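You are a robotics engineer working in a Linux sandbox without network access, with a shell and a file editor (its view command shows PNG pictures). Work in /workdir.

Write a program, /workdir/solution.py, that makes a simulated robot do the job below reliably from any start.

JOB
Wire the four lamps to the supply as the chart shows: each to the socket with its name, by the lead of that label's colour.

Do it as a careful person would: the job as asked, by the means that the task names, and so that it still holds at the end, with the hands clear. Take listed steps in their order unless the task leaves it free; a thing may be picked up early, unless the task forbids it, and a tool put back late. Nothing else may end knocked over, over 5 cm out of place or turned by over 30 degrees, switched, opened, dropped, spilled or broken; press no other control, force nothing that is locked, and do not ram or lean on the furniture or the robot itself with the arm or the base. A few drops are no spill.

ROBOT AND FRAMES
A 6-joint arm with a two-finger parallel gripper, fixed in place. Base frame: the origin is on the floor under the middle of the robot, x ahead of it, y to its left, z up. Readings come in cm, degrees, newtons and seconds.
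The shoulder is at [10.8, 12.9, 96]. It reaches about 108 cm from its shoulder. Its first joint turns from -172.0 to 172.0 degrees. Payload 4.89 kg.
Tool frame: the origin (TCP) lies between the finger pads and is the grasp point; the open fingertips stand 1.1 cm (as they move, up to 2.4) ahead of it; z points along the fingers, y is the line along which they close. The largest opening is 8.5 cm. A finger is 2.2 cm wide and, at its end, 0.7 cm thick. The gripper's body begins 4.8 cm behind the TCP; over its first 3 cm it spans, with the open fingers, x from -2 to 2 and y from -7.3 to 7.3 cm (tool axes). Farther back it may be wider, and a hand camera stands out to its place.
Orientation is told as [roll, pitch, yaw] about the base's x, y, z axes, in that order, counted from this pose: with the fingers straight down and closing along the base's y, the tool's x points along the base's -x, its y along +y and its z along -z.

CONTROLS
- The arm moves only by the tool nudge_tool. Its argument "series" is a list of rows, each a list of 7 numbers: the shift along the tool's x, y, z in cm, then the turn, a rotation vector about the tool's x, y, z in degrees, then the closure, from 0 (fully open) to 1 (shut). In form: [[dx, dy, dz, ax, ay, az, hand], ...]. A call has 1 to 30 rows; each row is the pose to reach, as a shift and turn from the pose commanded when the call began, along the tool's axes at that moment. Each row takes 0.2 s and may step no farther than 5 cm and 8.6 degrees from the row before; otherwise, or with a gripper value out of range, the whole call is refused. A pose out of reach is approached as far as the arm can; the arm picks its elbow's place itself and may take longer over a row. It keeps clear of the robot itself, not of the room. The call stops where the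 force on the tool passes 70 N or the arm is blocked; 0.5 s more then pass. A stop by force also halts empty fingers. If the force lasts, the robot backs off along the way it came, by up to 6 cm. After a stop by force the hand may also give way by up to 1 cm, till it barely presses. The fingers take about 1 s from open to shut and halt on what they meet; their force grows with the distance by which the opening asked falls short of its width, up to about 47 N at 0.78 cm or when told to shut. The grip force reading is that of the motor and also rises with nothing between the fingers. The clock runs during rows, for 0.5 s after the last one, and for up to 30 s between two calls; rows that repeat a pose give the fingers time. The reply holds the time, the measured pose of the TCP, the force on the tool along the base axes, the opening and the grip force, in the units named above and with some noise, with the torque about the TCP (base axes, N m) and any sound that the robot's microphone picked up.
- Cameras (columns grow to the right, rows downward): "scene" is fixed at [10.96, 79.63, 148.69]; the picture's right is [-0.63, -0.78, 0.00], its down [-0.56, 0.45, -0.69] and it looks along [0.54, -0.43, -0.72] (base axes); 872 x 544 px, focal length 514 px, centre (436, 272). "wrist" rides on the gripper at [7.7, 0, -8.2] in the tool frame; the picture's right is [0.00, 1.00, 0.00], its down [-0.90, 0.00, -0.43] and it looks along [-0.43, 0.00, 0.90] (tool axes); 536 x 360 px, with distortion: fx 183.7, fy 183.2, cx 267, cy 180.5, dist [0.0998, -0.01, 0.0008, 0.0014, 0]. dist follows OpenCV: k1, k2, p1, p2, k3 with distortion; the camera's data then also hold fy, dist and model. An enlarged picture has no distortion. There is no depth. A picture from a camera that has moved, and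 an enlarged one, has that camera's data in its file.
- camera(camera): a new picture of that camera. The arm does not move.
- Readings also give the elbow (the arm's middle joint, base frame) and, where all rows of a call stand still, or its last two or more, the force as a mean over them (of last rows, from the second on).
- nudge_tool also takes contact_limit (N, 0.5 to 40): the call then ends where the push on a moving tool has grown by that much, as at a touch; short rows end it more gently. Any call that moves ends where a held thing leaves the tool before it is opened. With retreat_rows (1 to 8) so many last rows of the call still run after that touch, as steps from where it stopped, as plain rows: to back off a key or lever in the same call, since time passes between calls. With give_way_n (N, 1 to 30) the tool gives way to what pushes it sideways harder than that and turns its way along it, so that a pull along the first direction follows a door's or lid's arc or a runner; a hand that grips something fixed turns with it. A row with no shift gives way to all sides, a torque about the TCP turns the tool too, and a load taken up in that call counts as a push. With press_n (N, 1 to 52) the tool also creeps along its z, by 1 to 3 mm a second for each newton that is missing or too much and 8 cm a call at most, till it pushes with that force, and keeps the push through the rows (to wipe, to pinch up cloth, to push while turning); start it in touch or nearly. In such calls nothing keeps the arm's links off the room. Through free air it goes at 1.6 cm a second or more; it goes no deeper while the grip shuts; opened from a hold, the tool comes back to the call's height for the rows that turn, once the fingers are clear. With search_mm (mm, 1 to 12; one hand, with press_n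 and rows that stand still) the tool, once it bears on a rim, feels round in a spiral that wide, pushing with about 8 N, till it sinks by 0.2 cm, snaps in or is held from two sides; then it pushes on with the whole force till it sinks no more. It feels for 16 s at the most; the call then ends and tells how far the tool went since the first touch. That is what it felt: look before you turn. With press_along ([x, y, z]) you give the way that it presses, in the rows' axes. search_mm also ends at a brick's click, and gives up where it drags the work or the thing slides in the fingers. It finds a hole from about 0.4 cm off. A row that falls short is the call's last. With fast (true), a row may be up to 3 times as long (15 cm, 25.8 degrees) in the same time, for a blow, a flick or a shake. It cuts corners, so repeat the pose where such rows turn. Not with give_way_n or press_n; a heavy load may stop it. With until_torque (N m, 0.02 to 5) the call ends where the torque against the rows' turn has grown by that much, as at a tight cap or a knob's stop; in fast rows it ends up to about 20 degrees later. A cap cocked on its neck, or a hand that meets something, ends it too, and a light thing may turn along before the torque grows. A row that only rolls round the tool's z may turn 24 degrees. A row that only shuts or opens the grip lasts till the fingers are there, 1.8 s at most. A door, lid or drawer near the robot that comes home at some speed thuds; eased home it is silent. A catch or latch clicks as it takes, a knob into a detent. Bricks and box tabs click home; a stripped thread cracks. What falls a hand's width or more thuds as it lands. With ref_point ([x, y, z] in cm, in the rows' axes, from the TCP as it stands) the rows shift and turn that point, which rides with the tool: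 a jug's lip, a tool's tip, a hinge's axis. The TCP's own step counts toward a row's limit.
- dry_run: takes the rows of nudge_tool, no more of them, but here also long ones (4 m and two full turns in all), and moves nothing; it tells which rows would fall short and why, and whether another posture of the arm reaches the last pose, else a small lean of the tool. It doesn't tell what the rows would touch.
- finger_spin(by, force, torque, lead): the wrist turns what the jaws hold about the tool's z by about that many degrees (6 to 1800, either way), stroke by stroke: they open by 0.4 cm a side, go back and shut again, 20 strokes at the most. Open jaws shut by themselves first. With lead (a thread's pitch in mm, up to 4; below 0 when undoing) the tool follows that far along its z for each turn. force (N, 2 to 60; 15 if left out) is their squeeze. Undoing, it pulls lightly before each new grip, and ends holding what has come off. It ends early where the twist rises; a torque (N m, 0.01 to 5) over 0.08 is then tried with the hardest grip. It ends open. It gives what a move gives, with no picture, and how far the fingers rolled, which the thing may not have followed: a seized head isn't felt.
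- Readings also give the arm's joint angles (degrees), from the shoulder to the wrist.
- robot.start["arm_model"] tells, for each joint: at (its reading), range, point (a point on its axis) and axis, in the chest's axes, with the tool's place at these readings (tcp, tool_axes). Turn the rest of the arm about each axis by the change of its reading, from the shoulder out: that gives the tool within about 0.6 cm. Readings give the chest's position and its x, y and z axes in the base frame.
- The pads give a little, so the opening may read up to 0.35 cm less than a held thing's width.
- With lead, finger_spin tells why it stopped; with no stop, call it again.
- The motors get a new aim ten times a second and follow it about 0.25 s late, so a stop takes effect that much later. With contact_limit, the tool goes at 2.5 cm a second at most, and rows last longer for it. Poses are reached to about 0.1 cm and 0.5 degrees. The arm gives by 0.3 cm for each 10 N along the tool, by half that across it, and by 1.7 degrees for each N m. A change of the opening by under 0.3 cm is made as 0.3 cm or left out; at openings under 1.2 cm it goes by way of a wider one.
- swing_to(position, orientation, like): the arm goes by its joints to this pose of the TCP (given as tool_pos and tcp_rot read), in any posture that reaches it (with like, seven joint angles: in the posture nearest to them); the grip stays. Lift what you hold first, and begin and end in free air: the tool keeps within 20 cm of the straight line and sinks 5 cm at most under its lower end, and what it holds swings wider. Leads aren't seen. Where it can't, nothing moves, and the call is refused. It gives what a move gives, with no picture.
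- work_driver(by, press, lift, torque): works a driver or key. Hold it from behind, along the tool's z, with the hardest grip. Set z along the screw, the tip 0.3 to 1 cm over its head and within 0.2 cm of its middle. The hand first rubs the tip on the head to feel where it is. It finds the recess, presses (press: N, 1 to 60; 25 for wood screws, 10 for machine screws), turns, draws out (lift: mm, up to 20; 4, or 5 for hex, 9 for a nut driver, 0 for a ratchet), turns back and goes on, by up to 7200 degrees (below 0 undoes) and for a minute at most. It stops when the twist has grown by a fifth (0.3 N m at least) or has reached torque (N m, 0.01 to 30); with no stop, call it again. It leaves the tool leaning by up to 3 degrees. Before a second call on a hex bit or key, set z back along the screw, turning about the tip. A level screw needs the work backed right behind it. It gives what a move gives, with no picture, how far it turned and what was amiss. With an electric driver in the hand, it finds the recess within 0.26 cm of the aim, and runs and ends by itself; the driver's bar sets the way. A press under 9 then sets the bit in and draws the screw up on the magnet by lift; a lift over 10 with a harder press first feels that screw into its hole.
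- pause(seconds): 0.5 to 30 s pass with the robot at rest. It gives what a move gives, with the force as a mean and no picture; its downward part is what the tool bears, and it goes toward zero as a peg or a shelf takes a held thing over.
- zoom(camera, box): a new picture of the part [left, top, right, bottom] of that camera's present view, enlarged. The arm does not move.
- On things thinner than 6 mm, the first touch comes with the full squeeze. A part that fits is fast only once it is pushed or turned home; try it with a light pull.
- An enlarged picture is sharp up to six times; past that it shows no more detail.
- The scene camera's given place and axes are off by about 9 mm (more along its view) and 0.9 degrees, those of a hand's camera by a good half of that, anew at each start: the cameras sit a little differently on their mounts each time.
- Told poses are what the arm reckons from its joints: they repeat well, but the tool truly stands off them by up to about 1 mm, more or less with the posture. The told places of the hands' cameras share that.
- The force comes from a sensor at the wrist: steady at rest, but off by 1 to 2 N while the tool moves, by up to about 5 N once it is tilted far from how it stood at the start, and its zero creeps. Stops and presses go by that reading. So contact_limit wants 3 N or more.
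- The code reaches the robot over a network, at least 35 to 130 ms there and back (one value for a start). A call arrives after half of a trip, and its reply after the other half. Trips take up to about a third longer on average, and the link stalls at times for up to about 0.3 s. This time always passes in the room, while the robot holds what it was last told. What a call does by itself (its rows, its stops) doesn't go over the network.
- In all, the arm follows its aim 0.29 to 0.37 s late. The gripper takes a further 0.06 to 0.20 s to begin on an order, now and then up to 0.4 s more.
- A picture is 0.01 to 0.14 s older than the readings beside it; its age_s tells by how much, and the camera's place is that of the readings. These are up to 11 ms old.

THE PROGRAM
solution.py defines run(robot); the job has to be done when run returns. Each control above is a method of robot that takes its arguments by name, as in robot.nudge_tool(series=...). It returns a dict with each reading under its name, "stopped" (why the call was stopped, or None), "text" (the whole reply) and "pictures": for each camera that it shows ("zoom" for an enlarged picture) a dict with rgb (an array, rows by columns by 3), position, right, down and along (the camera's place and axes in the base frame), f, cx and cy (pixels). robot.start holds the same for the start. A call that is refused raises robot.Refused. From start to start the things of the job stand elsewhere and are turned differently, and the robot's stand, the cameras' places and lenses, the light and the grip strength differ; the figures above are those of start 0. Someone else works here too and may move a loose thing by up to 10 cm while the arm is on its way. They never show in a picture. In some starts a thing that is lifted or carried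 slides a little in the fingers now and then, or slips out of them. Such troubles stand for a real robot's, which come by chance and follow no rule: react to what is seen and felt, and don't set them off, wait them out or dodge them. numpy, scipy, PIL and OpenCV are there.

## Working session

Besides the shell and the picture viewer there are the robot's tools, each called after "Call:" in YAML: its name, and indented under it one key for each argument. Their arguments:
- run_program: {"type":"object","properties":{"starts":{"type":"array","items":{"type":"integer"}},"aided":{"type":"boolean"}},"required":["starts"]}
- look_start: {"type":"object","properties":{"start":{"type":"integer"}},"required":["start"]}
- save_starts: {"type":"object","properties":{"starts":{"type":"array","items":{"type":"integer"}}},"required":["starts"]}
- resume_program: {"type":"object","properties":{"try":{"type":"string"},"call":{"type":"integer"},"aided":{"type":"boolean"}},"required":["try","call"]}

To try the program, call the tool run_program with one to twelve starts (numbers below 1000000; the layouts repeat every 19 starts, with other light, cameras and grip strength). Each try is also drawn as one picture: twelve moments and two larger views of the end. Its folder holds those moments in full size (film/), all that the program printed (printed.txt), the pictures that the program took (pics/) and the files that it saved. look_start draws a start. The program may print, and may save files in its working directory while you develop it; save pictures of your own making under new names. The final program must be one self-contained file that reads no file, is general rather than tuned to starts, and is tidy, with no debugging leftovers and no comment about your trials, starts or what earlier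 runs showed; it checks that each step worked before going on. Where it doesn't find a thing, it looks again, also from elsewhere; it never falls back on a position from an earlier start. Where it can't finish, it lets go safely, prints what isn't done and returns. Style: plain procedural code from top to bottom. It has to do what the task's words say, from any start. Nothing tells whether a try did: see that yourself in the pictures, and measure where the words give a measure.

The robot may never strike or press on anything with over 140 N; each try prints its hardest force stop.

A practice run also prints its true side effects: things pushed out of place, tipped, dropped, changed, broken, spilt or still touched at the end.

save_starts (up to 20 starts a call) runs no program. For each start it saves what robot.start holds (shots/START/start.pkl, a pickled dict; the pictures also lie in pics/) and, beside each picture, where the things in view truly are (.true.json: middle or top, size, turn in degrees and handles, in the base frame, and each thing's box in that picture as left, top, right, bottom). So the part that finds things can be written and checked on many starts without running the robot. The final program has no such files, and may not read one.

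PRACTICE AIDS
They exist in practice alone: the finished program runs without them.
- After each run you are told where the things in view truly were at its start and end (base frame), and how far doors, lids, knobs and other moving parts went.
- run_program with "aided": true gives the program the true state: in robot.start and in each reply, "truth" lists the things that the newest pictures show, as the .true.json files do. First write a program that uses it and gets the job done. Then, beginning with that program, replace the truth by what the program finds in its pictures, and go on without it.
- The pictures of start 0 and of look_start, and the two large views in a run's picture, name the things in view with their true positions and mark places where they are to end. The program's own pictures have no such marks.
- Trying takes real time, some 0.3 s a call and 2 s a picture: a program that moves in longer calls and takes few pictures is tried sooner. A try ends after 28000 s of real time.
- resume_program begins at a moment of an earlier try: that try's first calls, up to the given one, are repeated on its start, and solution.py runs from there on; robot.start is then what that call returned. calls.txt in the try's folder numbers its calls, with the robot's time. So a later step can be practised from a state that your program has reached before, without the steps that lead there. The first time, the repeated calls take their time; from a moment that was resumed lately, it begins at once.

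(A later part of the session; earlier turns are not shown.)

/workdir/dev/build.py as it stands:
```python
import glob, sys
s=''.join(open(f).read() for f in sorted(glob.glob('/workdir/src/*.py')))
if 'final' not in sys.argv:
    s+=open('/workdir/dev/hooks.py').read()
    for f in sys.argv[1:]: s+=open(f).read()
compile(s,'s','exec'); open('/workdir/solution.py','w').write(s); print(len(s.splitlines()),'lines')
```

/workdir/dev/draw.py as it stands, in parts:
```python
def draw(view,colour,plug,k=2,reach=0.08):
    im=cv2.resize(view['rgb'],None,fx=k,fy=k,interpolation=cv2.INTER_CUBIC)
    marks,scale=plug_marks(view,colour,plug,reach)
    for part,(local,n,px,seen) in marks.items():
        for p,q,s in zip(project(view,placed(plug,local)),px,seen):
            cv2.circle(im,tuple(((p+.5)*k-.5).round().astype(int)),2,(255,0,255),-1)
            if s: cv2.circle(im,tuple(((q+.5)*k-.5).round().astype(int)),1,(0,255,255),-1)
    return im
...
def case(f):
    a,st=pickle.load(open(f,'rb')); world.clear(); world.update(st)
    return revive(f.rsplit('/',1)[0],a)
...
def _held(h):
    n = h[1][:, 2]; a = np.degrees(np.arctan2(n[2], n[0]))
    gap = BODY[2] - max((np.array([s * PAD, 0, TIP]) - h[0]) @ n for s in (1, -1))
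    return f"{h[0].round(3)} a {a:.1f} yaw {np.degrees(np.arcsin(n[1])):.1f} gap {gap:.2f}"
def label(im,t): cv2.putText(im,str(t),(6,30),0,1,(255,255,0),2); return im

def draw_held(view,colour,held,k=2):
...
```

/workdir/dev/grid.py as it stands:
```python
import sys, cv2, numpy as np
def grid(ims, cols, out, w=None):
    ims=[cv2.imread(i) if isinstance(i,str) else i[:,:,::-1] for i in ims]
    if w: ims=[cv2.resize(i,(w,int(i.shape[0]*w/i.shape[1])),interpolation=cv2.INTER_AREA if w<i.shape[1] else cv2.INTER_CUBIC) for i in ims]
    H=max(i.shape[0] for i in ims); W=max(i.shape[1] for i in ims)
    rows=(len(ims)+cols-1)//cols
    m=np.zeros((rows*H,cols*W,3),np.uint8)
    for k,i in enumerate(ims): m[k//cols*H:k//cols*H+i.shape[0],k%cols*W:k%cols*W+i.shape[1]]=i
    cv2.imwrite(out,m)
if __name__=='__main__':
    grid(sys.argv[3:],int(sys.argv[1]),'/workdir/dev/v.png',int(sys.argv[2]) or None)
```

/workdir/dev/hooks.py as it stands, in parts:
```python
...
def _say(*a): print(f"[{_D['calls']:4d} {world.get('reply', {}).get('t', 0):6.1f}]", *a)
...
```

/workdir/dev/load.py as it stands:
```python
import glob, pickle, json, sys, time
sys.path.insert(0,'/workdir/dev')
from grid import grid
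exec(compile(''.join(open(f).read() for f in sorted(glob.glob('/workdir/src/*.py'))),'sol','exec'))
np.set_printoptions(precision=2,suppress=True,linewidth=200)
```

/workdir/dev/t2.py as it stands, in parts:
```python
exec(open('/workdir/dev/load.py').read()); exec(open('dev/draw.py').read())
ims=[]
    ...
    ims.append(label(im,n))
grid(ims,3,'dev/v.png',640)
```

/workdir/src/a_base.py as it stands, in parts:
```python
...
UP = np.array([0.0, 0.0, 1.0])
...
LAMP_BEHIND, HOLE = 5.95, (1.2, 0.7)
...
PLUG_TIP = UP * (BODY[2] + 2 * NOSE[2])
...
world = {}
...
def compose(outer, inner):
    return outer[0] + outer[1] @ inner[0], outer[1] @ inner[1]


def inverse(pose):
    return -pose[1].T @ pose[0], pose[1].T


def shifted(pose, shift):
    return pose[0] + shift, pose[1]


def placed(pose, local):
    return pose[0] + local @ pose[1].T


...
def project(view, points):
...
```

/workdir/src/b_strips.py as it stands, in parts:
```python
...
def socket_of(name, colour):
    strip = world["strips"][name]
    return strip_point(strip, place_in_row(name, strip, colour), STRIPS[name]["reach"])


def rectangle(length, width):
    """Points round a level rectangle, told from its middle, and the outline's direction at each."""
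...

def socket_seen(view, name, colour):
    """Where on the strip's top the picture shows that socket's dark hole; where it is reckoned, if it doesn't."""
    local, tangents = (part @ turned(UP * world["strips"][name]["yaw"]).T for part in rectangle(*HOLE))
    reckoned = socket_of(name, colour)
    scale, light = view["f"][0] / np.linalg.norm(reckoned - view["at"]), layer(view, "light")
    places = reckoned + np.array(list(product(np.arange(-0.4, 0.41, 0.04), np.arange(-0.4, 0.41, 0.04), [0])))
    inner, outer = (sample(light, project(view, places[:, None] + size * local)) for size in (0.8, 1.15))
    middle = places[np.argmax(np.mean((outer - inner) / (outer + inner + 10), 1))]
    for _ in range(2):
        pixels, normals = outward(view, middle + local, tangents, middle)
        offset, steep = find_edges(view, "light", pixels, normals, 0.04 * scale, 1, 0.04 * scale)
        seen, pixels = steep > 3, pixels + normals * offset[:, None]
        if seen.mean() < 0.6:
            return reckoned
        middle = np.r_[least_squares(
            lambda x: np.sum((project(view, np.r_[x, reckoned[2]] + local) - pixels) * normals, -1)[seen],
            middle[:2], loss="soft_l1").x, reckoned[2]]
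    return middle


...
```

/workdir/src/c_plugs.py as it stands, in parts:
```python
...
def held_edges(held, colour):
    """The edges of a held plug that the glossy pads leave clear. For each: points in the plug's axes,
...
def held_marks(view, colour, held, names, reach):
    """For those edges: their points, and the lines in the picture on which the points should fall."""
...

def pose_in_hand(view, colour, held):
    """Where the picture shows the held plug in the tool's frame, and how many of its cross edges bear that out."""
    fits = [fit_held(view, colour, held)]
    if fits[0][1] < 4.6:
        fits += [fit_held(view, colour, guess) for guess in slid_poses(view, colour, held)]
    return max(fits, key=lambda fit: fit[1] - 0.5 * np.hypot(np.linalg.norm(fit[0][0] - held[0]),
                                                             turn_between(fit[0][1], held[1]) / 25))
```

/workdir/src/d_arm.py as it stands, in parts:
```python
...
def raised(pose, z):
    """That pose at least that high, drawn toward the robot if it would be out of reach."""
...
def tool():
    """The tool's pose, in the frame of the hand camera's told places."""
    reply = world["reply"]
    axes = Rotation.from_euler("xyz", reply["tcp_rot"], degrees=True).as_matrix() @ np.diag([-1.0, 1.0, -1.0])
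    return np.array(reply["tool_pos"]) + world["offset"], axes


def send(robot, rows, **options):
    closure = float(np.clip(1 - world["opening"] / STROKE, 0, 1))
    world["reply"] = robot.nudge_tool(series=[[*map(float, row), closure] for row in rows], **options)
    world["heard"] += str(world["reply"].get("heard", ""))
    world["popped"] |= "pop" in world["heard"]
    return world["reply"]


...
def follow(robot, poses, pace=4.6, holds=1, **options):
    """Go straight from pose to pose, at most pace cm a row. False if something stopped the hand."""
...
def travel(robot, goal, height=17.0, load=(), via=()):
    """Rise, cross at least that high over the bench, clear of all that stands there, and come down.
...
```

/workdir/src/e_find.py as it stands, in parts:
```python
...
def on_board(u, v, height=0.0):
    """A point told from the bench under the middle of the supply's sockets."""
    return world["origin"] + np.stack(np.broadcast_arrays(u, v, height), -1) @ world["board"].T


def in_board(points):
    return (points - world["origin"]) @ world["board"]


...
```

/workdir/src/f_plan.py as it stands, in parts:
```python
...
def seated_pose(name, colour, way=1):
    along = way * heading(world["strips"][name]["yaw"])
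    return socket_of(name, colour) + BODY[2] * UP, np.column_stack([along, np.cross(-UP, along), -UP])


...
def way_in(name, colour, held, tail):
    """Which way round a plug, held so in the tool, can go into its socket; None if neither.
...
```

```bash
cd /workdir && cat > dev/holes.py <<'E'
exec(open('/workdir/dev/load.py').read()); exec(open('dev/draw.py').read())
ims=[]
for run in sys.argv[1:]:
  for f in sorted(glob.glob(f'runs/{run}/d*_socket_seen.pkl')):
    v,name,col=case(f); n=int(f.split('/d')[-1][:4])
    h0=case(f.replace('socket_seen','pose_in_hand'))[2]; h,b=pose_in_hand(v,col,h0)
    m=socket_seen(v,name,col); im,o=draw_held(v,col,h,1); print(n,(m-socket_of(name,col))@world['board'],_held(h),round(b,1),{k:x for k,x in o.items() if isinstance(k,str)})
    plug=compose(v['tool'],h)
    k=2.6; c=(project(v,m)+project(v,placed(plug,PLUG_TIP)))/2
    M=np.array([[k,0,320-k*c[0]],[0,k,120-k*c[1]]]); im=cv2.warpAffine(v['rgb'],M,(640,300),flags=cv2.INTER_CUBIC)
    pts=list(project(v,m+rectangle(*HOLE)[0]@world['board'].T))
    E=held_edges(h,col); sc=v["f"][0] / np.linalg.norm(plug[0] - v["at"])
    for nm,(local,nn,px) in held_marks(v,col,h,E,0.06).items(): pts+=list(project(v,placed(plug,local))+nn*sc*sc*E[nm][2])
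    for p in pts: cv2.circle(im,tuple((M@np.r_[p,1]).round().astype(int)),2,(255,0,255),-1)
    ims.append(label(im,n))
grid(ims[:12],3,'dev/v.png',640)
E
python3 dev/holes.py 016_start5
```

```text
51 [-0.06  0.11  0.  ] [-0.65  0.05  2.26] a 59.4 yaw 0.1 gap 0.26 4.6 {'tip': -0.007, 'front': 0.02, 'rear': -0.003, 'root': 0.004, 'end': -0.0}
108 [-0.07  0.05  0.  ] [-0.52  0.05  2.21] a 58.3 yaw -0.7 gap 0.26 4.9 {'tip': 0.017, 'front': -0.006, 'rear': 0.009, 'root': -0.002, 'end': -0.003}
125 [-0.04  0.1   0.  ] [-0.52  0.06  2.2 ] a 58.1 yaw -0.5 gap 0.25 4.8 {'tip': 0.01, 'front': -0.007, 'rear': 0.018, 'root': -0.001, 'end': -0.004}
164 [-0.04  0.04  0.  ] [-0.54  0.07  2.31] a 55.0 yaw 0.4 gap 0.26 4.5 {'tip': -0.003, 'front': 0.023, 'rear': -0.003, 'root': 0.006, 'end': -0.003}
```

View /workdir/dev/v.png

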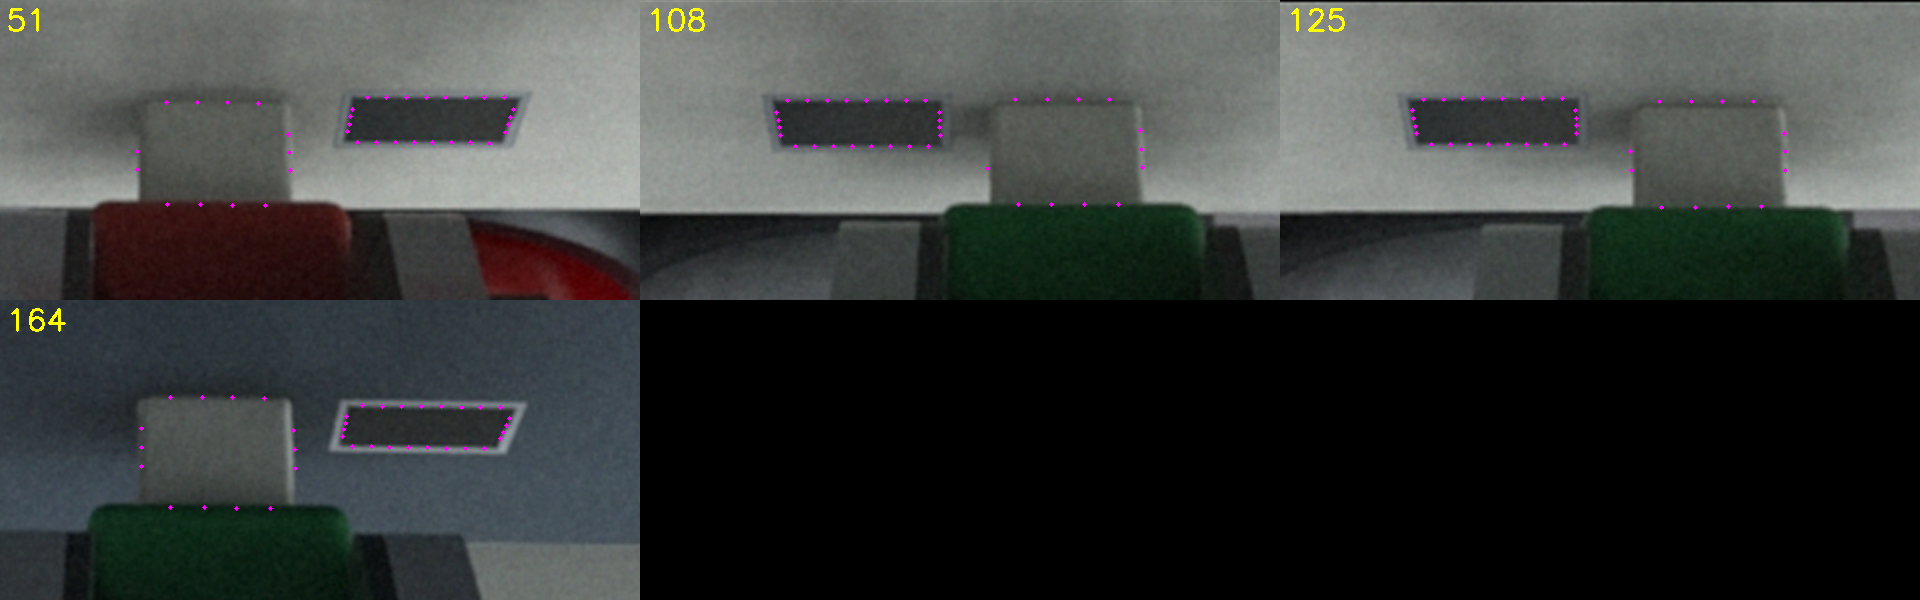

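```bash
cd /workdir && cat > dev/e10.py <<'E'

def wire_up(robot):
    held = (np.array([-0.55, 0, 2.2]), np.column_stack([[0, 1, 0], [-0.866, 0, 0.5], [0.5, 0, 0.866]]))
    rng = np.random.default_rng(1)
    Bd = world['board']
    for name, colour in (('lamp', 'green'), ('supply', 'green')):
        way = way_in(name, colour, held, on_board(30, 0))
        goal = compose(shifted(seated_pose(name, colour, way), 4 * UP), inverse(held))
        world['opening'] = 2
        travel(robot, goal, 14)
        for tag, back, rot, ks in (
                ('A', [1.5, 0, .3], [0, 0, 0], (.5, 1, 1, .5, 0, 0, 0)),
                ('D1', [1.2, -1.2, 1.2], [0, 0, 0], (1, 1, 0, 0, 0)),
                ('E1', [1.2, -1.2, 1.2], [2, 2, 2], (1, 1, 0, 0, 0)),
                ('Es', [1.2, -1.2, 1.2], [2, 2, 2], (1, 1, .7, .4, .2, .1, 0, 0, 0)),
                ('Z', [0, 0, 1.7], [0, 0, 0], (1, 1, 0, 0, 0))):
            out = []; cmd = np.zeros(3)
            t0 = None
            for k in range(7):
                d = np.r_[rng.uniform(-.06, .06, 2), 0] * (k > 1); cmd += d
                R = tool()[1]
                send(robot, [np.r_[(Bd @ (kk * np.array(back) + d)) @ R, kk * np.array(rot)] for kk in ks])
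                p = in_board(placed(compose(tool(), held), PLUG_TIP))
                if t0 is None: t0 = p
                out.append(p - t0 - cmd)
            out = np.array(out)
            _say(name, tag, 'std', out.std(0).round(3), 'u', out[:, 0], 'v', out[:, 1])
        for tag, ks in (('down1', (1, 1, 1)), ('down3', (.33, .66, 1, 1, 1))):
            out = []
            for k in range(5):
                R = tool()[1]; d = np.r_[rng.uniform(-.06, .06, 2), 0]
                send(robot, [np.r_[(Bd @ (kk * np.array([1.2, -1.2, 1.2]) + d)) @ R, kk * np.array([2, 2, 2])] for kk in (1, 1, 0, 0, 0)])
                p = in_board(placed(compose(tool(), held), PLUG_TIP))
                send(robot, [np.r_[-0.4 * kk * UP @ R, 0, 0, 0] for kk in ks])
                out.append(in_board(placed(compose(tool(), held), PLUG_TIP)) - p)
                send(robot, [np.r_[0.4 * UP @ R, 0, 0, 0]])
            _say(name, tag, np.array(out).T.round(2).tolist())
        follow(robot, [raised(tool(), world['bench'] + 20)])
E
python3 dev/build.py dev/e10.py
```

```text
1488 lines
```

Call:
run_program:
  starts: [5]
  aided: true

```text
start 5: the program ran to its end; ended at 247 s after 145 calls; force stops 0; side effects: none; picture: runs/017_start5/film.png
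truly, at the start (base frame, cm): blue test lead middle [44.8, 73.7, 74.4]; blue plug middle [32.0, 73.7, 74.7], turned -80.0 degrees; blue plug middle [32.8, 69.0, 74.7], turned -80.0 degrees; red test lead middle [49.9, 73.1, 74.3]; red plug middle [38.9, 66.7, 74.8], turned -48.0 degrees; red plug middle [42.0, 62.9, 74.7], turned -53.0 degrees; green test lead middle [83.4, 39.7, 74.5]; green plug middle [71.6, 34.3, 74.7], turned -53.0 degrees; green plug middle [74.3, 30.9, 74.8], turned -59.0 degrees; yellow test lead middle [82.6, 34.3, 74.5]; yellow plug middle [78.9, 22.3, 74.7], turned -6.0 degrees; yellow plug middle [83.7, 21.2, 74.7], turned -6.0 degrees
truly, at the end (base frame, cm): blue test lead middle [44.8, 73.7, 74.4]; blue plug middle [32.0, 73.7, 74.7], turned -80.0 degrees; blue plug middle [32.8, 69.0, 74.7], turned -80.0 degrees; red test lead middle [49.9, 73.1, 74.3]; red plug middle [38.9, 66.7, 74.8], turned -48.0 degrees; red plug middle [42.0, 62.9, 74.7], turned -53.0 degrees; green test lead middle [83.4, 39.7, 74.5]; green plug middle [71.6, 34.3, 74.7], turned -53.0 degrees; green plug middle [74.3, 30.9, 74.8], turned -59.0 degrees; yellow test lead middle [82.6, 34.3, 74.5]; yellow plug middle [78.9, 22.3, 74.7], turned -6.0 degrees; yellow plug middle [83.7, 21.2, 74.7], turned -6.0 degrees; wiring chart middle [87.0, 71.5, 87.3], turned -51.0 degrees
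[  11   17.8] calibrate -> 0.30 [-0.49  0.09  0.55 -0.14  0.13 -0.34] [(array([60.83, 53.88, 77.47]), np.float64(-45.14)), (array([51.68, 44.77, 78.29]), np.float64(-45.15))] (2.8s)
[  19   38.9] lamp A std [0.03 0.03 0.01] u [ 0.   -0.07 -0.03 -0.03 -0.    0.01 -0.02] v [ 0.    0.03  0.04  0.03 -0.03 -0.02  0.02]
[  26   50.8] lamp D1 std [0.03 0.03 0.03] u [ 0.    0.01 -0.04 -0.03 -0.08 -0.01  0.  ] v [ 0.   -0.06 -0.05  0.01 -0.05 -0.04 -0.07]
[  33   62.7] lamp E1 std [0.02 0.02 0.02] u [ 0.    0.   -0.   -0.02  0.    0.04 -0.03] v [ 0.    0.01  0.01  0.02 -0.   -0.05 -0.03]
[  40   80.3] lamp Es std [0.03 0.02 0.01] u [ 0.   -0.01 -0.02 -0.02 -0.08 -0.02 -0.05] v [ 0.   -0.    0.    0.04  0.02  0.04  0.03]
[  47   92.2] lamp Z std [0.02 0.03 0.02] u [ 0.   -0.01  0.01 -0.    0.03 -0.02  0.04] v [ 0.   -0.01 -0.07 -0.08 -0.03 -0.04 -0.03]
[  62  111.7] lamp down1 [[0.01, -0.02, -0.01, 0.01, -0.01], [-0.01, -0.01, -0.01, 0.0, -0.01], [-0.41, -0.4, -0.4, -0.41, -0.41]]
[  77  133.2] lamp down3 [[0.01, -0.0, 0.02, 0.01, -0.03], [0.02, 0.02, 0.01, 0.03, -0.01], [-0.37, -0.45, -0.38, -0.38, -0.37]]
[  86  151.8] supply A std [0.02 0.01 0.01] u [ 0.   -0.01  0.01  0.05  0.03  0.02 -0.01] v [ 0.   -0.    0.01  0.01 -0.01  0.02  0.02]
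[  93  163.7] supply D1 std [0.02 0.03 0.02] u [ 0.   -0.08 -0.05 -0.06 -0.04 -0.05 -0.06] v [ 0.   -0.01 -0.06 -0.03 -0.01  0.02 -0.06]
[ 100  175.6] supply E1 std [0.02 0.02 0.02] u [ 0.    0.02  0.01  0.05  0.    0.01 -0.02] v [0.   0.01 0.04 0.03 0.04 0.07 0.04]
[ 107  193.1] supply Es std [0.03 0.02 0.02] u [ 0.   -0.05 -0.03 -0.05  0.    0.01  0.01] v [ 0.   -0.02 -0.06 -0.04 -0.01 -0.03 -0.05]
[ 114  205.0] supply Z std [0.02 0.02 0.02] u [ 0.    0.   -0.06 -0.03 -0.04 -0.05 -0.03] v [ 0.    0.    0.02 -0.02  0.02 -0.02 -0.04]
[ 129  224.5] supply down1 [[-0.01, 0.01, 0.01, 0.02, -0.01], [-0.04, 0.0, -0.03, -0.01, -0.01], [-0.39, -0.4, -0.41, -0.45, -0.41]]
[ 144  246.0] supply down3 [[-0.01, 0.01, 0.0, -0.02, 0.01], [0.01, -0.04, 0.0, 0.01, -0.02], [-0.4, -0.41, -0.4, -0.41, -0.4]]
Not done: the red lead is not in its supply socket.
Not done: the red lead is not in its lamp socket.
Not done: the yellow lead is not in its supply socket.
Not done: the yellow lead is not in its lamp socket.
Not done: the green lead is not in its supply socket.
Not done: the green lead is not in its lamp socket.
Not done: the blue lead is not in its supply socket.
Not done: the blue lead is not in its lamp socket.
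```

```bash
cd /workdir; cat runs/017_start5/printed.txt | cut -c1-220
```

```text
[  11   17.8] calibrate -> 0.30 [-0.49  0.09  0.55 -0.14  0.13 -0.34] [(array([60.83, 53.88, 77.47]), np.float64(-45.14)), (array([51.68, 44.77, 78.29]), np.float64(-45.15))] (2.8s)
[  19   38.9] lamp A std [0.03 0.03 0.01] u [ 0.   -0.07 -0.03 -0.03 -0.    0.01 -0.02] v [ 0.    0.03  0.04  0.03 -0.03 -0.02  0.02]
[  26   50.8] lamp D1 std [0.03 0.03 0.03] u [ 0.    0.01 -0.04 -0.03 -0.08 -0.01  0.  ] v [ 0.   -0.06 -0.05  0.01 -0.05 -0.04 -0.07]
[  33   62.7] lamp E1 std [0.02 0.02 0.02] u [ 0.    0.   -0.   -0.02  0.    0.04 -0.03] v [ 0.    0.01  0.01  0.02 -0.   -0.05 -0.03]
[  40   80.3] lamp Es std [0.03 0.02 0.01] u [ 0.   -0.01 -0.02 -0.02 -0.08 -0.02 -0.05] v [ 0.   -0.    0.    0.04  0.02  0.04  0.03]
[  47   92.2] lamp Z std [0.02 0.03 0.02] u [ 0.   -0.01  0.01 -0.    0.03 -0.02  0.04] v [ 0.   -0.01 -0.07 -0.08 -0.03 -0.04 -0.03]
[  62  111.7] lamp down1 [[0.01, -0.02, -0.01, 0.01, -0.01], [-0.01, -0.01, -0.01, 0.0, -0.01], [-0.41, -0.4, -0.4, -0.41, -0.41]]
[  77  133.2] lamp down3 [[0.01, -0.0, 0.02, 0.01, -0.03], [0.02, 0.02, 0.01, 0.03, -0.01], [-0.37, -0.45, -0.38, -0.38, -0.37]]
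[  86  151.8] supply A std [0.02 0.01 0.01] u [ 0.   -0.01  0.01  0.05  0.03  0.02 -0.01] v [ 0.   -0.    0.01  0.01 -0.01  0.02  0.02]
[  93  163.7] supply D1 std [0.02 0.03 0.02] u [ 0.   -0.08 -0.05 -0.06 -0.04 -0.05 -0.06] v [ 0.   -0.01 -0.06 -0.03 -0.01  0.02 -0.06]
[ 100  175.6] supply E1 std [0.02 0.02 0.02] u [ 0.    0.02  0.01  0.05  0.    0.01 -0.02] v [0.   0.01 0.04 0.03 0.04 0.07 0.04]
[ 107  193.1] supply Es std [0.03 0.02 0.02] u [ 0.   -0.05 -0.03 -0.05  0.    0.01  0.01] v [ 0.   -0.02 -0.06 -0.04 -0.01 -0.03 -0.05]
[ 114  205.0] supply Z std [0.02 0.02 0.02] u [ 0.    0.   -0.06 -0.03 -0.04 -0.05 -0.03] v [ 0.    0.    0.02 -0.02  0.02 -0.02 -0.04]
[ 129  224.5] supply down1 [[-0.01, 0.01, 0.01, 0.02, -0.01], [-0.04, 0.0, -0.03, -0.01, -0.01], [-0.39, -0.4, -0.41, -0.45, -0.41]]
[ 144  246.0] supply down3 [[-0.01, 0.01, 0.0, -0.02, 0.01], [0.01, -0.04, 0.0, 0.01, -0.02], [-0.4, -0.41, -0.4, -0.41, -0.4]]
Not done: the red lead is not in its supply socket.
Not done: the red lead is not in its lamp socket.
Not done: the yellow lead is not in its supply socket.
Not done: the yellow lead is not in its lamp socket.
Not done: the green lead is not in its supply socket.
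Not done: the green lead is not in its lamp socket.
Not done: the blue lead is not in its supply socket.
Not done: the blue lead is not in its lamp socket.
```

```bash
cd /workdir; wc -l src/*.py; cat src/a_base.py src/b_strips.py
```

```text
  212 src/a_base.py
  161 src/b_strips.py
  274 src/c_plugs.py
  202 src/d_arm.py
   96 src/e_find.py
  115 src/f_plan.py
  304 src/g_work.py
 1364 total
"""Wire four lamps to the supply, each by the lead of its label's colour.

Units are cm, degrees and newtons. A plug's axes are its width, its thickness
and the way its nose points; its place is the middle of its coloured body.
"""
from itertools import combinations, permutations, product

import cv2
import numpy as np
from scipy.ndimage import gaussian_filter1d, map_coordinates
from scipy.optimize import least_squares
from scipy.spatial import cKDTree
from scipy.spatial.transform import Rotation, Slerp

UP = np.array([0.0, 0.0, 1.0])
HUES = {"red": (2, 13), "yellow": (51, 13), "green": (136, 24), "blue": (-138, 22)}

# The two socket strips: socket pitch, label size, label-to-socket distance, height over the bench,
# and their solid parts, told from the middle of the label row (half length, front, back, height).
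STRIPS = {
    "supply": {"pitch": 6.0, "label": (5.2, 1.5), "reach": 3.2, "height": 4.2,
               "parts": [(12.35, -1.25, 5.75, 4.2), (14.5, 1.0, 3.5, 0.5)]},
    "lamp": {"pitch": 8.0, "label": (6.0, 1.5), "reach": 2.8, "height": 3.4,
             "parts": [(15.75, -1.3, 4.45, 3.4), (16.5, -2.25, 14.25, 0.45), (15.3, 5.4, 12.1, 5.3)]},
}
LAMP_BEHIND, HOLE = 5.95, (1.2, 0.7)

# The plug: half sizes of body and nose, the sleeve's length and two radii, and the cord's length.
BODY = np.array([0.9, 0.7, 1.3])
NOSE = np.array([0.55, 0.3, 0.5])
SLEEVE = np.array([1.0, 0.45, 0.3])
ROUND = np.array([0.16, 0.06])
PLUG_TIP = UP * (BODY[2] + 2 * NOSE[2])
CORD, CORD_RADIUS = 42.0, 0.2
CORNERS = np.array(list(product((-1, 1), repeat=3)), float)

# The hand: jaw stroke, fingertip ahead of the TCP, half a finger's width, camera place and axes.
STROKE, TIP, PAD = 8.5, 2.43, 1.1
EYE = np.array([7.7, 0.0, -8.2])
EYE_AXES = np.array([[0.0, -0.9022, -0.4313], [1.0, 0.0, 0.0], [0.0, -0.4313, 0.9022]])

# The arm: TCP to wrist, the wrist's two offsets, and the usable span from shoulder to wrist.
HAND_LENGTH, WRIST_DROP, WRIST_SIDE, SPAN = 24.2, 10.0, 13.4, (20.0, 80.3)

# How far the fingers may slant from square to the plug toward its nose when it is taken for each strip.
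SLANTS = {"supply": (60, 65, 54, 48, 42), "lamp": (60, 65, 54, 48)}

# Offsets along and across the camera's view at which the plug is offered to its socket, one after the other.
SEARCH = [(0, 0), (0, 0), (0.08, 0), (-0.08, 0), (0, 0.06), (0, -0.06), (0.16, 0), (-0.16, 0)]

# What is known about this start; filled in as the robot looks and moves.
world = {}


# ---------------------------------------------------------------- geometry

def unit(v):
    v = np.asarray(v, float)
    return v / (np.linalg.norm(v, axis=-1, keepdims=True) + 1e-12)


def heading(degrees):
    a = np.radians(degrees)
    return np.stack([np.cos(a), np.sin(a), 0 * a], -1)


def azimuth(v):
    return np.degrees(np.arctan2(v[..., 1], v[..., 0]))


def turned(vector):
    return Rotation.from_rotvec(vector, degrees=True).as_matrix()


def angle_between(a, b):
    return np.degrees(np.arccos(np.clip(np.sum(unit(a) * unit(b), -1), -1, 1)))


def compose(outer, inner):
    return outer[0] + outer[1] @ inner[0], outer[1] @ inner[1]


def inverse(pose):
    return -pose[1].T @ pose[0], pose[1].T


def shifted(pose, shift):
    return pose[0] + shift, pose[1]


def placed(pose, local):
    return pose[0] + local @ pose[1].T


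def turn_between(a, b):
    return np.degrees(np.arccos(np.clip((np.sum(a * b, (-2, -1)) - 1) / 2, -1, 1)))


def tool_axes(head, slant):
    """Camera toward the azimuth head; the fingers swing that way from straight down by slant."""
    h, a = heading(head), np.radians(slant)
    z = h * np.sin(a) - UP * np.cos(a)
    x = h * np.cos(a) + UP * np.sin(a)
    return np.column_stack([x, np.cross(z, x), z])


# ---------------------------------------------------------------- pictures

def view_of(picture):
    """A picture with its camera as told: place, axes as columns, lens."""
    axes = np.column_stack([picture["right"], picture["down"], picture["along"]])
    left, _, right = np.linalg.svd(axes)
    dist = picture.get("dist")
    return {"rgb": np.ascontiguousarray(picture["rgb"]), "at": np.array(picture["position"], float),
            "axes": left @ right, "f": np.array([picture["f"], picture.get("fy", picture["f"])]),
            "c": np.array([picture["cx"], picture["cy"]]),
            "dist": None if dist is None else np.array(dist, float), "maps": {}}


def remounted(view, mount):
    """The view with its camera shifted and turned on its mount."""
    return {**view, "at": view["at"] + view["axes"] @ mount[:3], "axes": view["axes"] @ turned(mount[3:])}


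def project(view, points):
    q = (np.asarray(points, float) - view["at"]) @ view["axes"]
    depth = np.maximum(q[..., 2], 1e-3)
    x, y = q[..., 0] / depth, q[..., 1] / depth
    if view["dist"] is not None:
        k1, k2, p1, p2, k3 = view["dist"]
        r2 = np.minimum(x * x + y * y, 4.0)
        g = 1 + r2 * (k1 + r2 * (k2 + r2 * k3))
        x, y = (x * g + 2 * p1 * x * y + p2 * (r2 + 2 * x * x),
                y * g + p1 * (r2 + 2 * y * y) + 2 * p2 * x * y)
    return np.stack([x, y], -1) * view["f"] + view["c"]


def rays(view, pixels):
    q = (np.asarray(pixels, float).reshape(-1, 2) - view["c"]) / view["f"]
    if view["dist"] is not None:
        q = cv2.undistortPointsIter(q[:, None], np.eye(3), view["dist"], None, None, (3, 30, 1e-6))[:, 0]
    return unit(np.column_stack([q, np.ones(len(q))]) @ view["axes"].T)


def on_level(view, pixels, z):
    d = rays(view, pixels)
    return view["at"] + d * ((z - view["at"][2]) / np.minimum(d[:, 2], -1e-3))[:, None]


def in_picture(view, pixels, margin=0):
    size = np.array(view["rgb"].shape[1::-1])
    return np.all((pixels >= margin) & (pixels <= size - 1 - margin), -1)


def sample(image, pixels):
    return map_coordinates(image, [pixels[..., 1], pixels[..., 0]], order=1, mode="nearest")


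def layer(view, name):
    """A map made from the picture: "light", "white", saturation ("any" or a colour's), or ("chroma", colour)."""
    maps = view["maps"]
    if not maps:
        f = cv2.GaussianBlur(view["rgb"].astype(np.float32), (0, 0), 0.7)
        few = f[::4, ::4].reshape(-1, 3)
        grey = few[(np.ptp(few, axis=1) < 0.2 * few.max(1)) & (few.max(1) > 60)]
        if len(grey) > 200:
            cast = grey.mean(0)
            f = f * (cast.mean() / cast)
        a, b = f[..., 0] - (f[..., 1] + f[..., 2]) / 2, (f[..., 1] - f[..., 2]) * 0.866
        hue, maps["light"], maps["white"] = np.degrees(np.arctan2(b, a)), f.max(-1), f.min(-1)
        maps["any"] = np.hypot(a, b) / (maps["light"] + 15)
        for colour, (middle, spread) in HUES.items():
            off = np.abs((hue - middle + 180) % 360 - 180)
            maps[colour] = maps["any"] * np.clip((spread - off) / 4 + 0.5, 0, 1)
            maps["chroma", colour] = np.hypot(a, b) * np.clip((2 * spread + 10 - off) / (spread + 10), 0, 1)
    return maps[name]


def find_edges(view, name, pixels, normals, reach, sign, run=3.0):
    """How far along its normal from each pixel the map steps up (sign 1), down (-1) or either way (0),
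    and how steeply."""
    across = np.arange(-reach - 2, reach + 2.01, 0.5)
    sideways = normals[:, None, None, ::-1] * [-1, 1] * np.linspace(-run, run, 7)[:, None, None]
    grid = pixels[:, None, None] + sideways + normals[:, None, None] * across[:, None]
    slope = 2 * gaussian_filter1d(sample(layer(view, name), grid).mean(1), 1.6, axis=1, order=1, mode="nearest")
    slope = slope * sign if sign else np.abs(slope)
    peak = np.zeros(slope.shape, bool)
    peak[:, 3:-3] = (slope[:, 3:-3] >= slope[:, 2:-4]) & (slope[:, 3:-3] >= slope[:, 4:-2])
    k = np.clip(np.argmax(slope * peak * np.exp(-0.7 * (across / reach) ** 2), 1), 1, len(across) - 2)
    each = np.arange(len(pixels))
    before, at, after = slope[each, k - 1], slope[each, k], slope[each, k + 1]
    offset = across[k] + np.clip(0.25 * (before - after) / np.minimum(before - 2 * at + after, -1e-9), -0.5, 0.5)
    return offset, np.where(peak[each, k] & in_picture(view, pixels, 3), np.maximum(at, 0), 0)


def outward(view, points, tangents, middle):
    """The pixels of points on an outline, and the outline's normals there, away from the middle."""
    pixels = project(view, points)
    normals = unit(project(view, points + 0.01 * tangents) - pixels)[:, ::-1] * [-1, 1]
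    return pixels, normals * np.sign(np.sum(normals * (pixels - project(view, middle)), -1))[:, None]


def patches(mask, least):
    """Convex outlines of a mask's patches, with their middles."""
    found = []
    for contour in cv2.findContours(mask.astype(np.uint8), cv2.RETR_EXTERNAL, cv2.CHAIN_APPROX_NONE)[0]:
        hull = cv2.convexHull(contour)
        m = cv2.moments(hull)
        if m["m00"] >= least:
            found.append((np.array([m["m10"], m["m01"]]) / m["m00"], hull[:, 0].astype(float)))
    return found


# ---------------------------------------------------------------- the socket strips

def label_rows(view):
    """Evenly spaced rows of the four label colours, laid on a level 100 cm under the camera."""
    spots = {}
    for colour in HUES:
        strength = layer(view, colour)
        middles = []
        for threshold in (0.12, 0.2, 0.32):
            mask = cv2.morphologyEx((strength > threshold).astype(np.uint8), cv2.MORPH_CLOSE, np.ones((3, 3)))
            middles += [middle for middle, _ in patches(mask, 12)]
        if not middles:
            return []
        spots[colour] = on_level(view, np.array(middles), view["at"][2] - 100)[:, :2]
    rows = []
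    for order in permutations(HUES):
        first, last = spots[order[0]][:, None], spots[order[3]][None]
        pitch = np.linalg.norm(last - first, axis=-1) / 3
        miss = sum(np.linalg.norm((first + (last - first) * k / 3)[:, :, None] - spots[order[k]], axis=-1).min(-1)
                   for k in (1, 2)) / (pitch + 1e-6)
        for i, j in np.argwhere((miss < 0.22) & (pitch > 3) & (pitch < 40)):
            rows.append({"order": order, "middle": (first[i, 0] + last[0, j]) / 2, "pitch": pitch[i, j],
                         "along": unit(last[0, j] - first[i, 0]), "miss": miss[i, j]})
    return rows


def find_strips(view):
    """Rough places of the supply and the lamp strip from one picture, or None."""
    best, least = None, 0.6
    wide, narrow = STRIPS["lamp"]["pitch"], STRIPS["supply"]["pitch"]
    for lamp, supply in permutations(label_rows(view), 2):
        along = lamp["along"]
        gap = (lamp["middle"] - supply["middle"]) * wide / lamp["pitch"]
        ratio = supply["pitch"] / lamp["pitch"] * wide / narrow
        skew = np.linalg.norm(supply["along"] - along)
        if abs(ratio - 1.02) > 0.09 or skew > 0.15 or abs(gap @ along) > 8:
            continue
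        cost = lamp["miss"] + supply["miss"] + 3 * abs(ratio - 1.02) + skew
        if 8 < gap @ [-along[1], along[0]] < 22 and cost < least:
            best, least = {"lamp": lamp, "supply": supply}, cost
    if best is None:
        return None
    drop = 100 * wide / best["lamp"]["pitch"] + STRIPS["lamp"]["height"]
    strips = {}
    for name, row in best.items():
        down = drop - STRIPS[name]["height"]
        middle = view["at"][:2] + (row["middle"] - view["at"][:2]) * down / 100
        strips[name] = {"order": row["order"], "middle": np.r_[middle, view["at"][2] - down],
                        "yaw": float(azimuth(row["along"]))}
    return strips


def strip_point(strip, along, across, up=0.0):
    """A point told from the middle of a strip's label row."""
    return (strip["middle"] + np.multiply.outer(along, heading(strip["yaw"]))
            + np.multiply.outer(across, heading(strip["yaw"] + 90)) + np.multiply.outer(up, UP))


def place_in_row(name, strip, colour):
    return (strip["order"].index(colour) - 1.5) * STRIPS[name]["pitch"]


def label_corners(name, strip, colour):
    length, width = STRIPS[name]["label"]
    return strip_point(strip, place_in_row(name, strip, colour) + np.array([-1, 1, 1, -1]) * length / 2,
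                       np.array([-1, -1, 1, 1]) * width / 2)


def socket_of(name, colour):
    strip = world["strips"][name]
    return strip_point(strip, place_in_row(name, strip, colour), STRIPS[name]["reach"])


def rectangle(length, width):
    """Points round a level rectangle, told from its middle, and the outline's direction at each."""
    points, tangents = [], []
    for side in (-1, 1):
        points += [[k * length, side * width / 2, 0] for k in np.linspace(-0.42, 0.42, 8)]
        points += [[side * length / 2, k * width, 0] for k in np.linspace(-0.25, 0.25, 4)]
        tangents += [[1, 0, 0]] * 8 + [[0, 1, 0]] * 4
    return np.array(points), np.array(tangents, float)


def socket_seen(view, name, colour):
    """Where on the strip's top the picture shows that socket's dark hole; where it is reckoned, if it doesn't."""
    local, tangents = (part @ turned(UP * world["strips"][name]["yaw"]).T for part in rectangle(*HOLE))
    reckoned = socket_of(name, colour)
    scale, light = view["f"][0] / np.linalg.norm(reckoned - view["at"]), layer(view, "light")
    places = reckoned + np.array(list(product(np.arange(-0.4, 0.41, 0.04), np.arange(-0.4, 0.41, 0.04), [0])))
    inner, outer = (sample(light, project(view, places[:, None] + size * local)) for size in (0.8, 1.15))
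    middle = places[np.argmax(np.mean((outer - inner) / (outer + inner + 10), 1))]
    for _ in range(2):
        pixels, normals = outward(view, middle + local, tangents, middle)
        offset, steep = find_edges(view, "light", pixels, normals, 0.04 * scale, 1, 0.04 * scale)
        seen, pixels = steep > 3, pixels + normals * offset[:, None]
        if seen.mean() < 0.6:
            return reckoned
        middle = np.r_[least_squares(
            lambda x: np.sum((project(view, np.r_[x, reckoned[2]] + local) - pixels) * normals, -1)[seen],
            middle[:2], loss="soft_l1").x, reckoned[2]]
    return middle


def label_marks(view, name, colour, reach):
    """Where the picture shows that label's edges, within reach (cm) of where they are expected."""
    strip = world["strips"][name]
    local, tangents = rectangle(*STRIPS[name]["label"])
    local[:, 0] += place_in_row(name, strip, colour)
    points = strip_point(strip, *local.T)
    pixels, normals = outward(view, points, tangents @ turned(UP * strip["yaw"]).T, points.mean(0))
    scale = view["f"][0] / np.linalg.norm(points.mean(0) - view["at"])
    offset, steep = find_edges(view, ("chroma", colour), pixels, normals, max(reach * scale, 1.5), -1, 0.2 * scale)
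    seen = (steep > 3) & (steep > 0.5 * np.percentile(steep, 80))
    return local[seen], normals[seen], (pixels + normals * offset[:, None])[seen]


def label_middle(view, name, colour):
    """The pixel at the middle of that label, if the picture shows it whole near where it is expected."""
    corners = project(view, label_corners(name, world["strips"][name], colour))
    if not in_picture(view, corners).all():
        return None
    area, length = cv2.contourArea(corners.astype(np.float32)), np.linalg.norm(corners[0] - corners[2])
    mask = cv2.morphologyEx((layer(view, colour) > 0.2).astype(np.uint8), cv2.MORPH_CLOSE, np.ones((3, 3)))
    near = [middle for middle, hull in patches(mask, 0.75 * area)
            if cv2.contourArea(hull.astype(np.float32)) < 1.4 * area
            and np.linalg.norm(middle - corners.mean(0)) < 0.55 * length]
    return min(near, key=lambda m: np.linalg.norm(m - corners.mean(0))) if near else None


def calibrate(views):
    """Fit the hand camera's mount and both strips to the labels in several pictures; gives the miss in pixels."""
    strips = world["strips"]

    def adopt(x):
        world["mount"] = x[:6]
        for strip, part in zip(strips.values(), x[6:].reshape(-1, 4)):
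            strip["middle"], strip["yaw"] = part[:3], part[3]
        return [remounted(view, x[:6]) for view in views]

    def misses(x, marks):
        mounted = adopt(x)
        parts = [np.sum((project(mounted[k], strip_point(strips[name], *local.T)) - pixels) * normals, -1)
                 for k, name, local, normals, pixels in marks]
        return np.concatenate(parts + [0.3 * x[:6]])

    x = np.concatenate([world["mount"]] + [np.r_[strip["middle"], strip["yaw"]] for strip in strips.values()])
    for reach in (None, None, 0.25, 0.12, 0.1):
        marks = []
        for (k, view), name, colour in product(enumerate(adopt(x)), strips, HUES):
            if reach:
                marks.append((k, name, *label_marks(view, name, colour, reach)))
            elif (middle := label_middle(view, name, colour)) is not None:
                local = [[place_in_row(name, strips[name], colour), 0, 0]] * 2
                marks.append((k, name, np.array(local), np.eye(2), np.array([middle] * 2)))
        if len(marks) < 3 * len(views):
            return np.inf
        fit = least_squares(misses, x, args=(marks,), loss="cauchy", f_scale=0.4 if reach else 2.0, max_nfev=25)
        x = fit.x
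    adopt(x)
    return np.median(np.abs(fit.fun)) if len(fit.fun) > 60 * len(views) else np.inf
```

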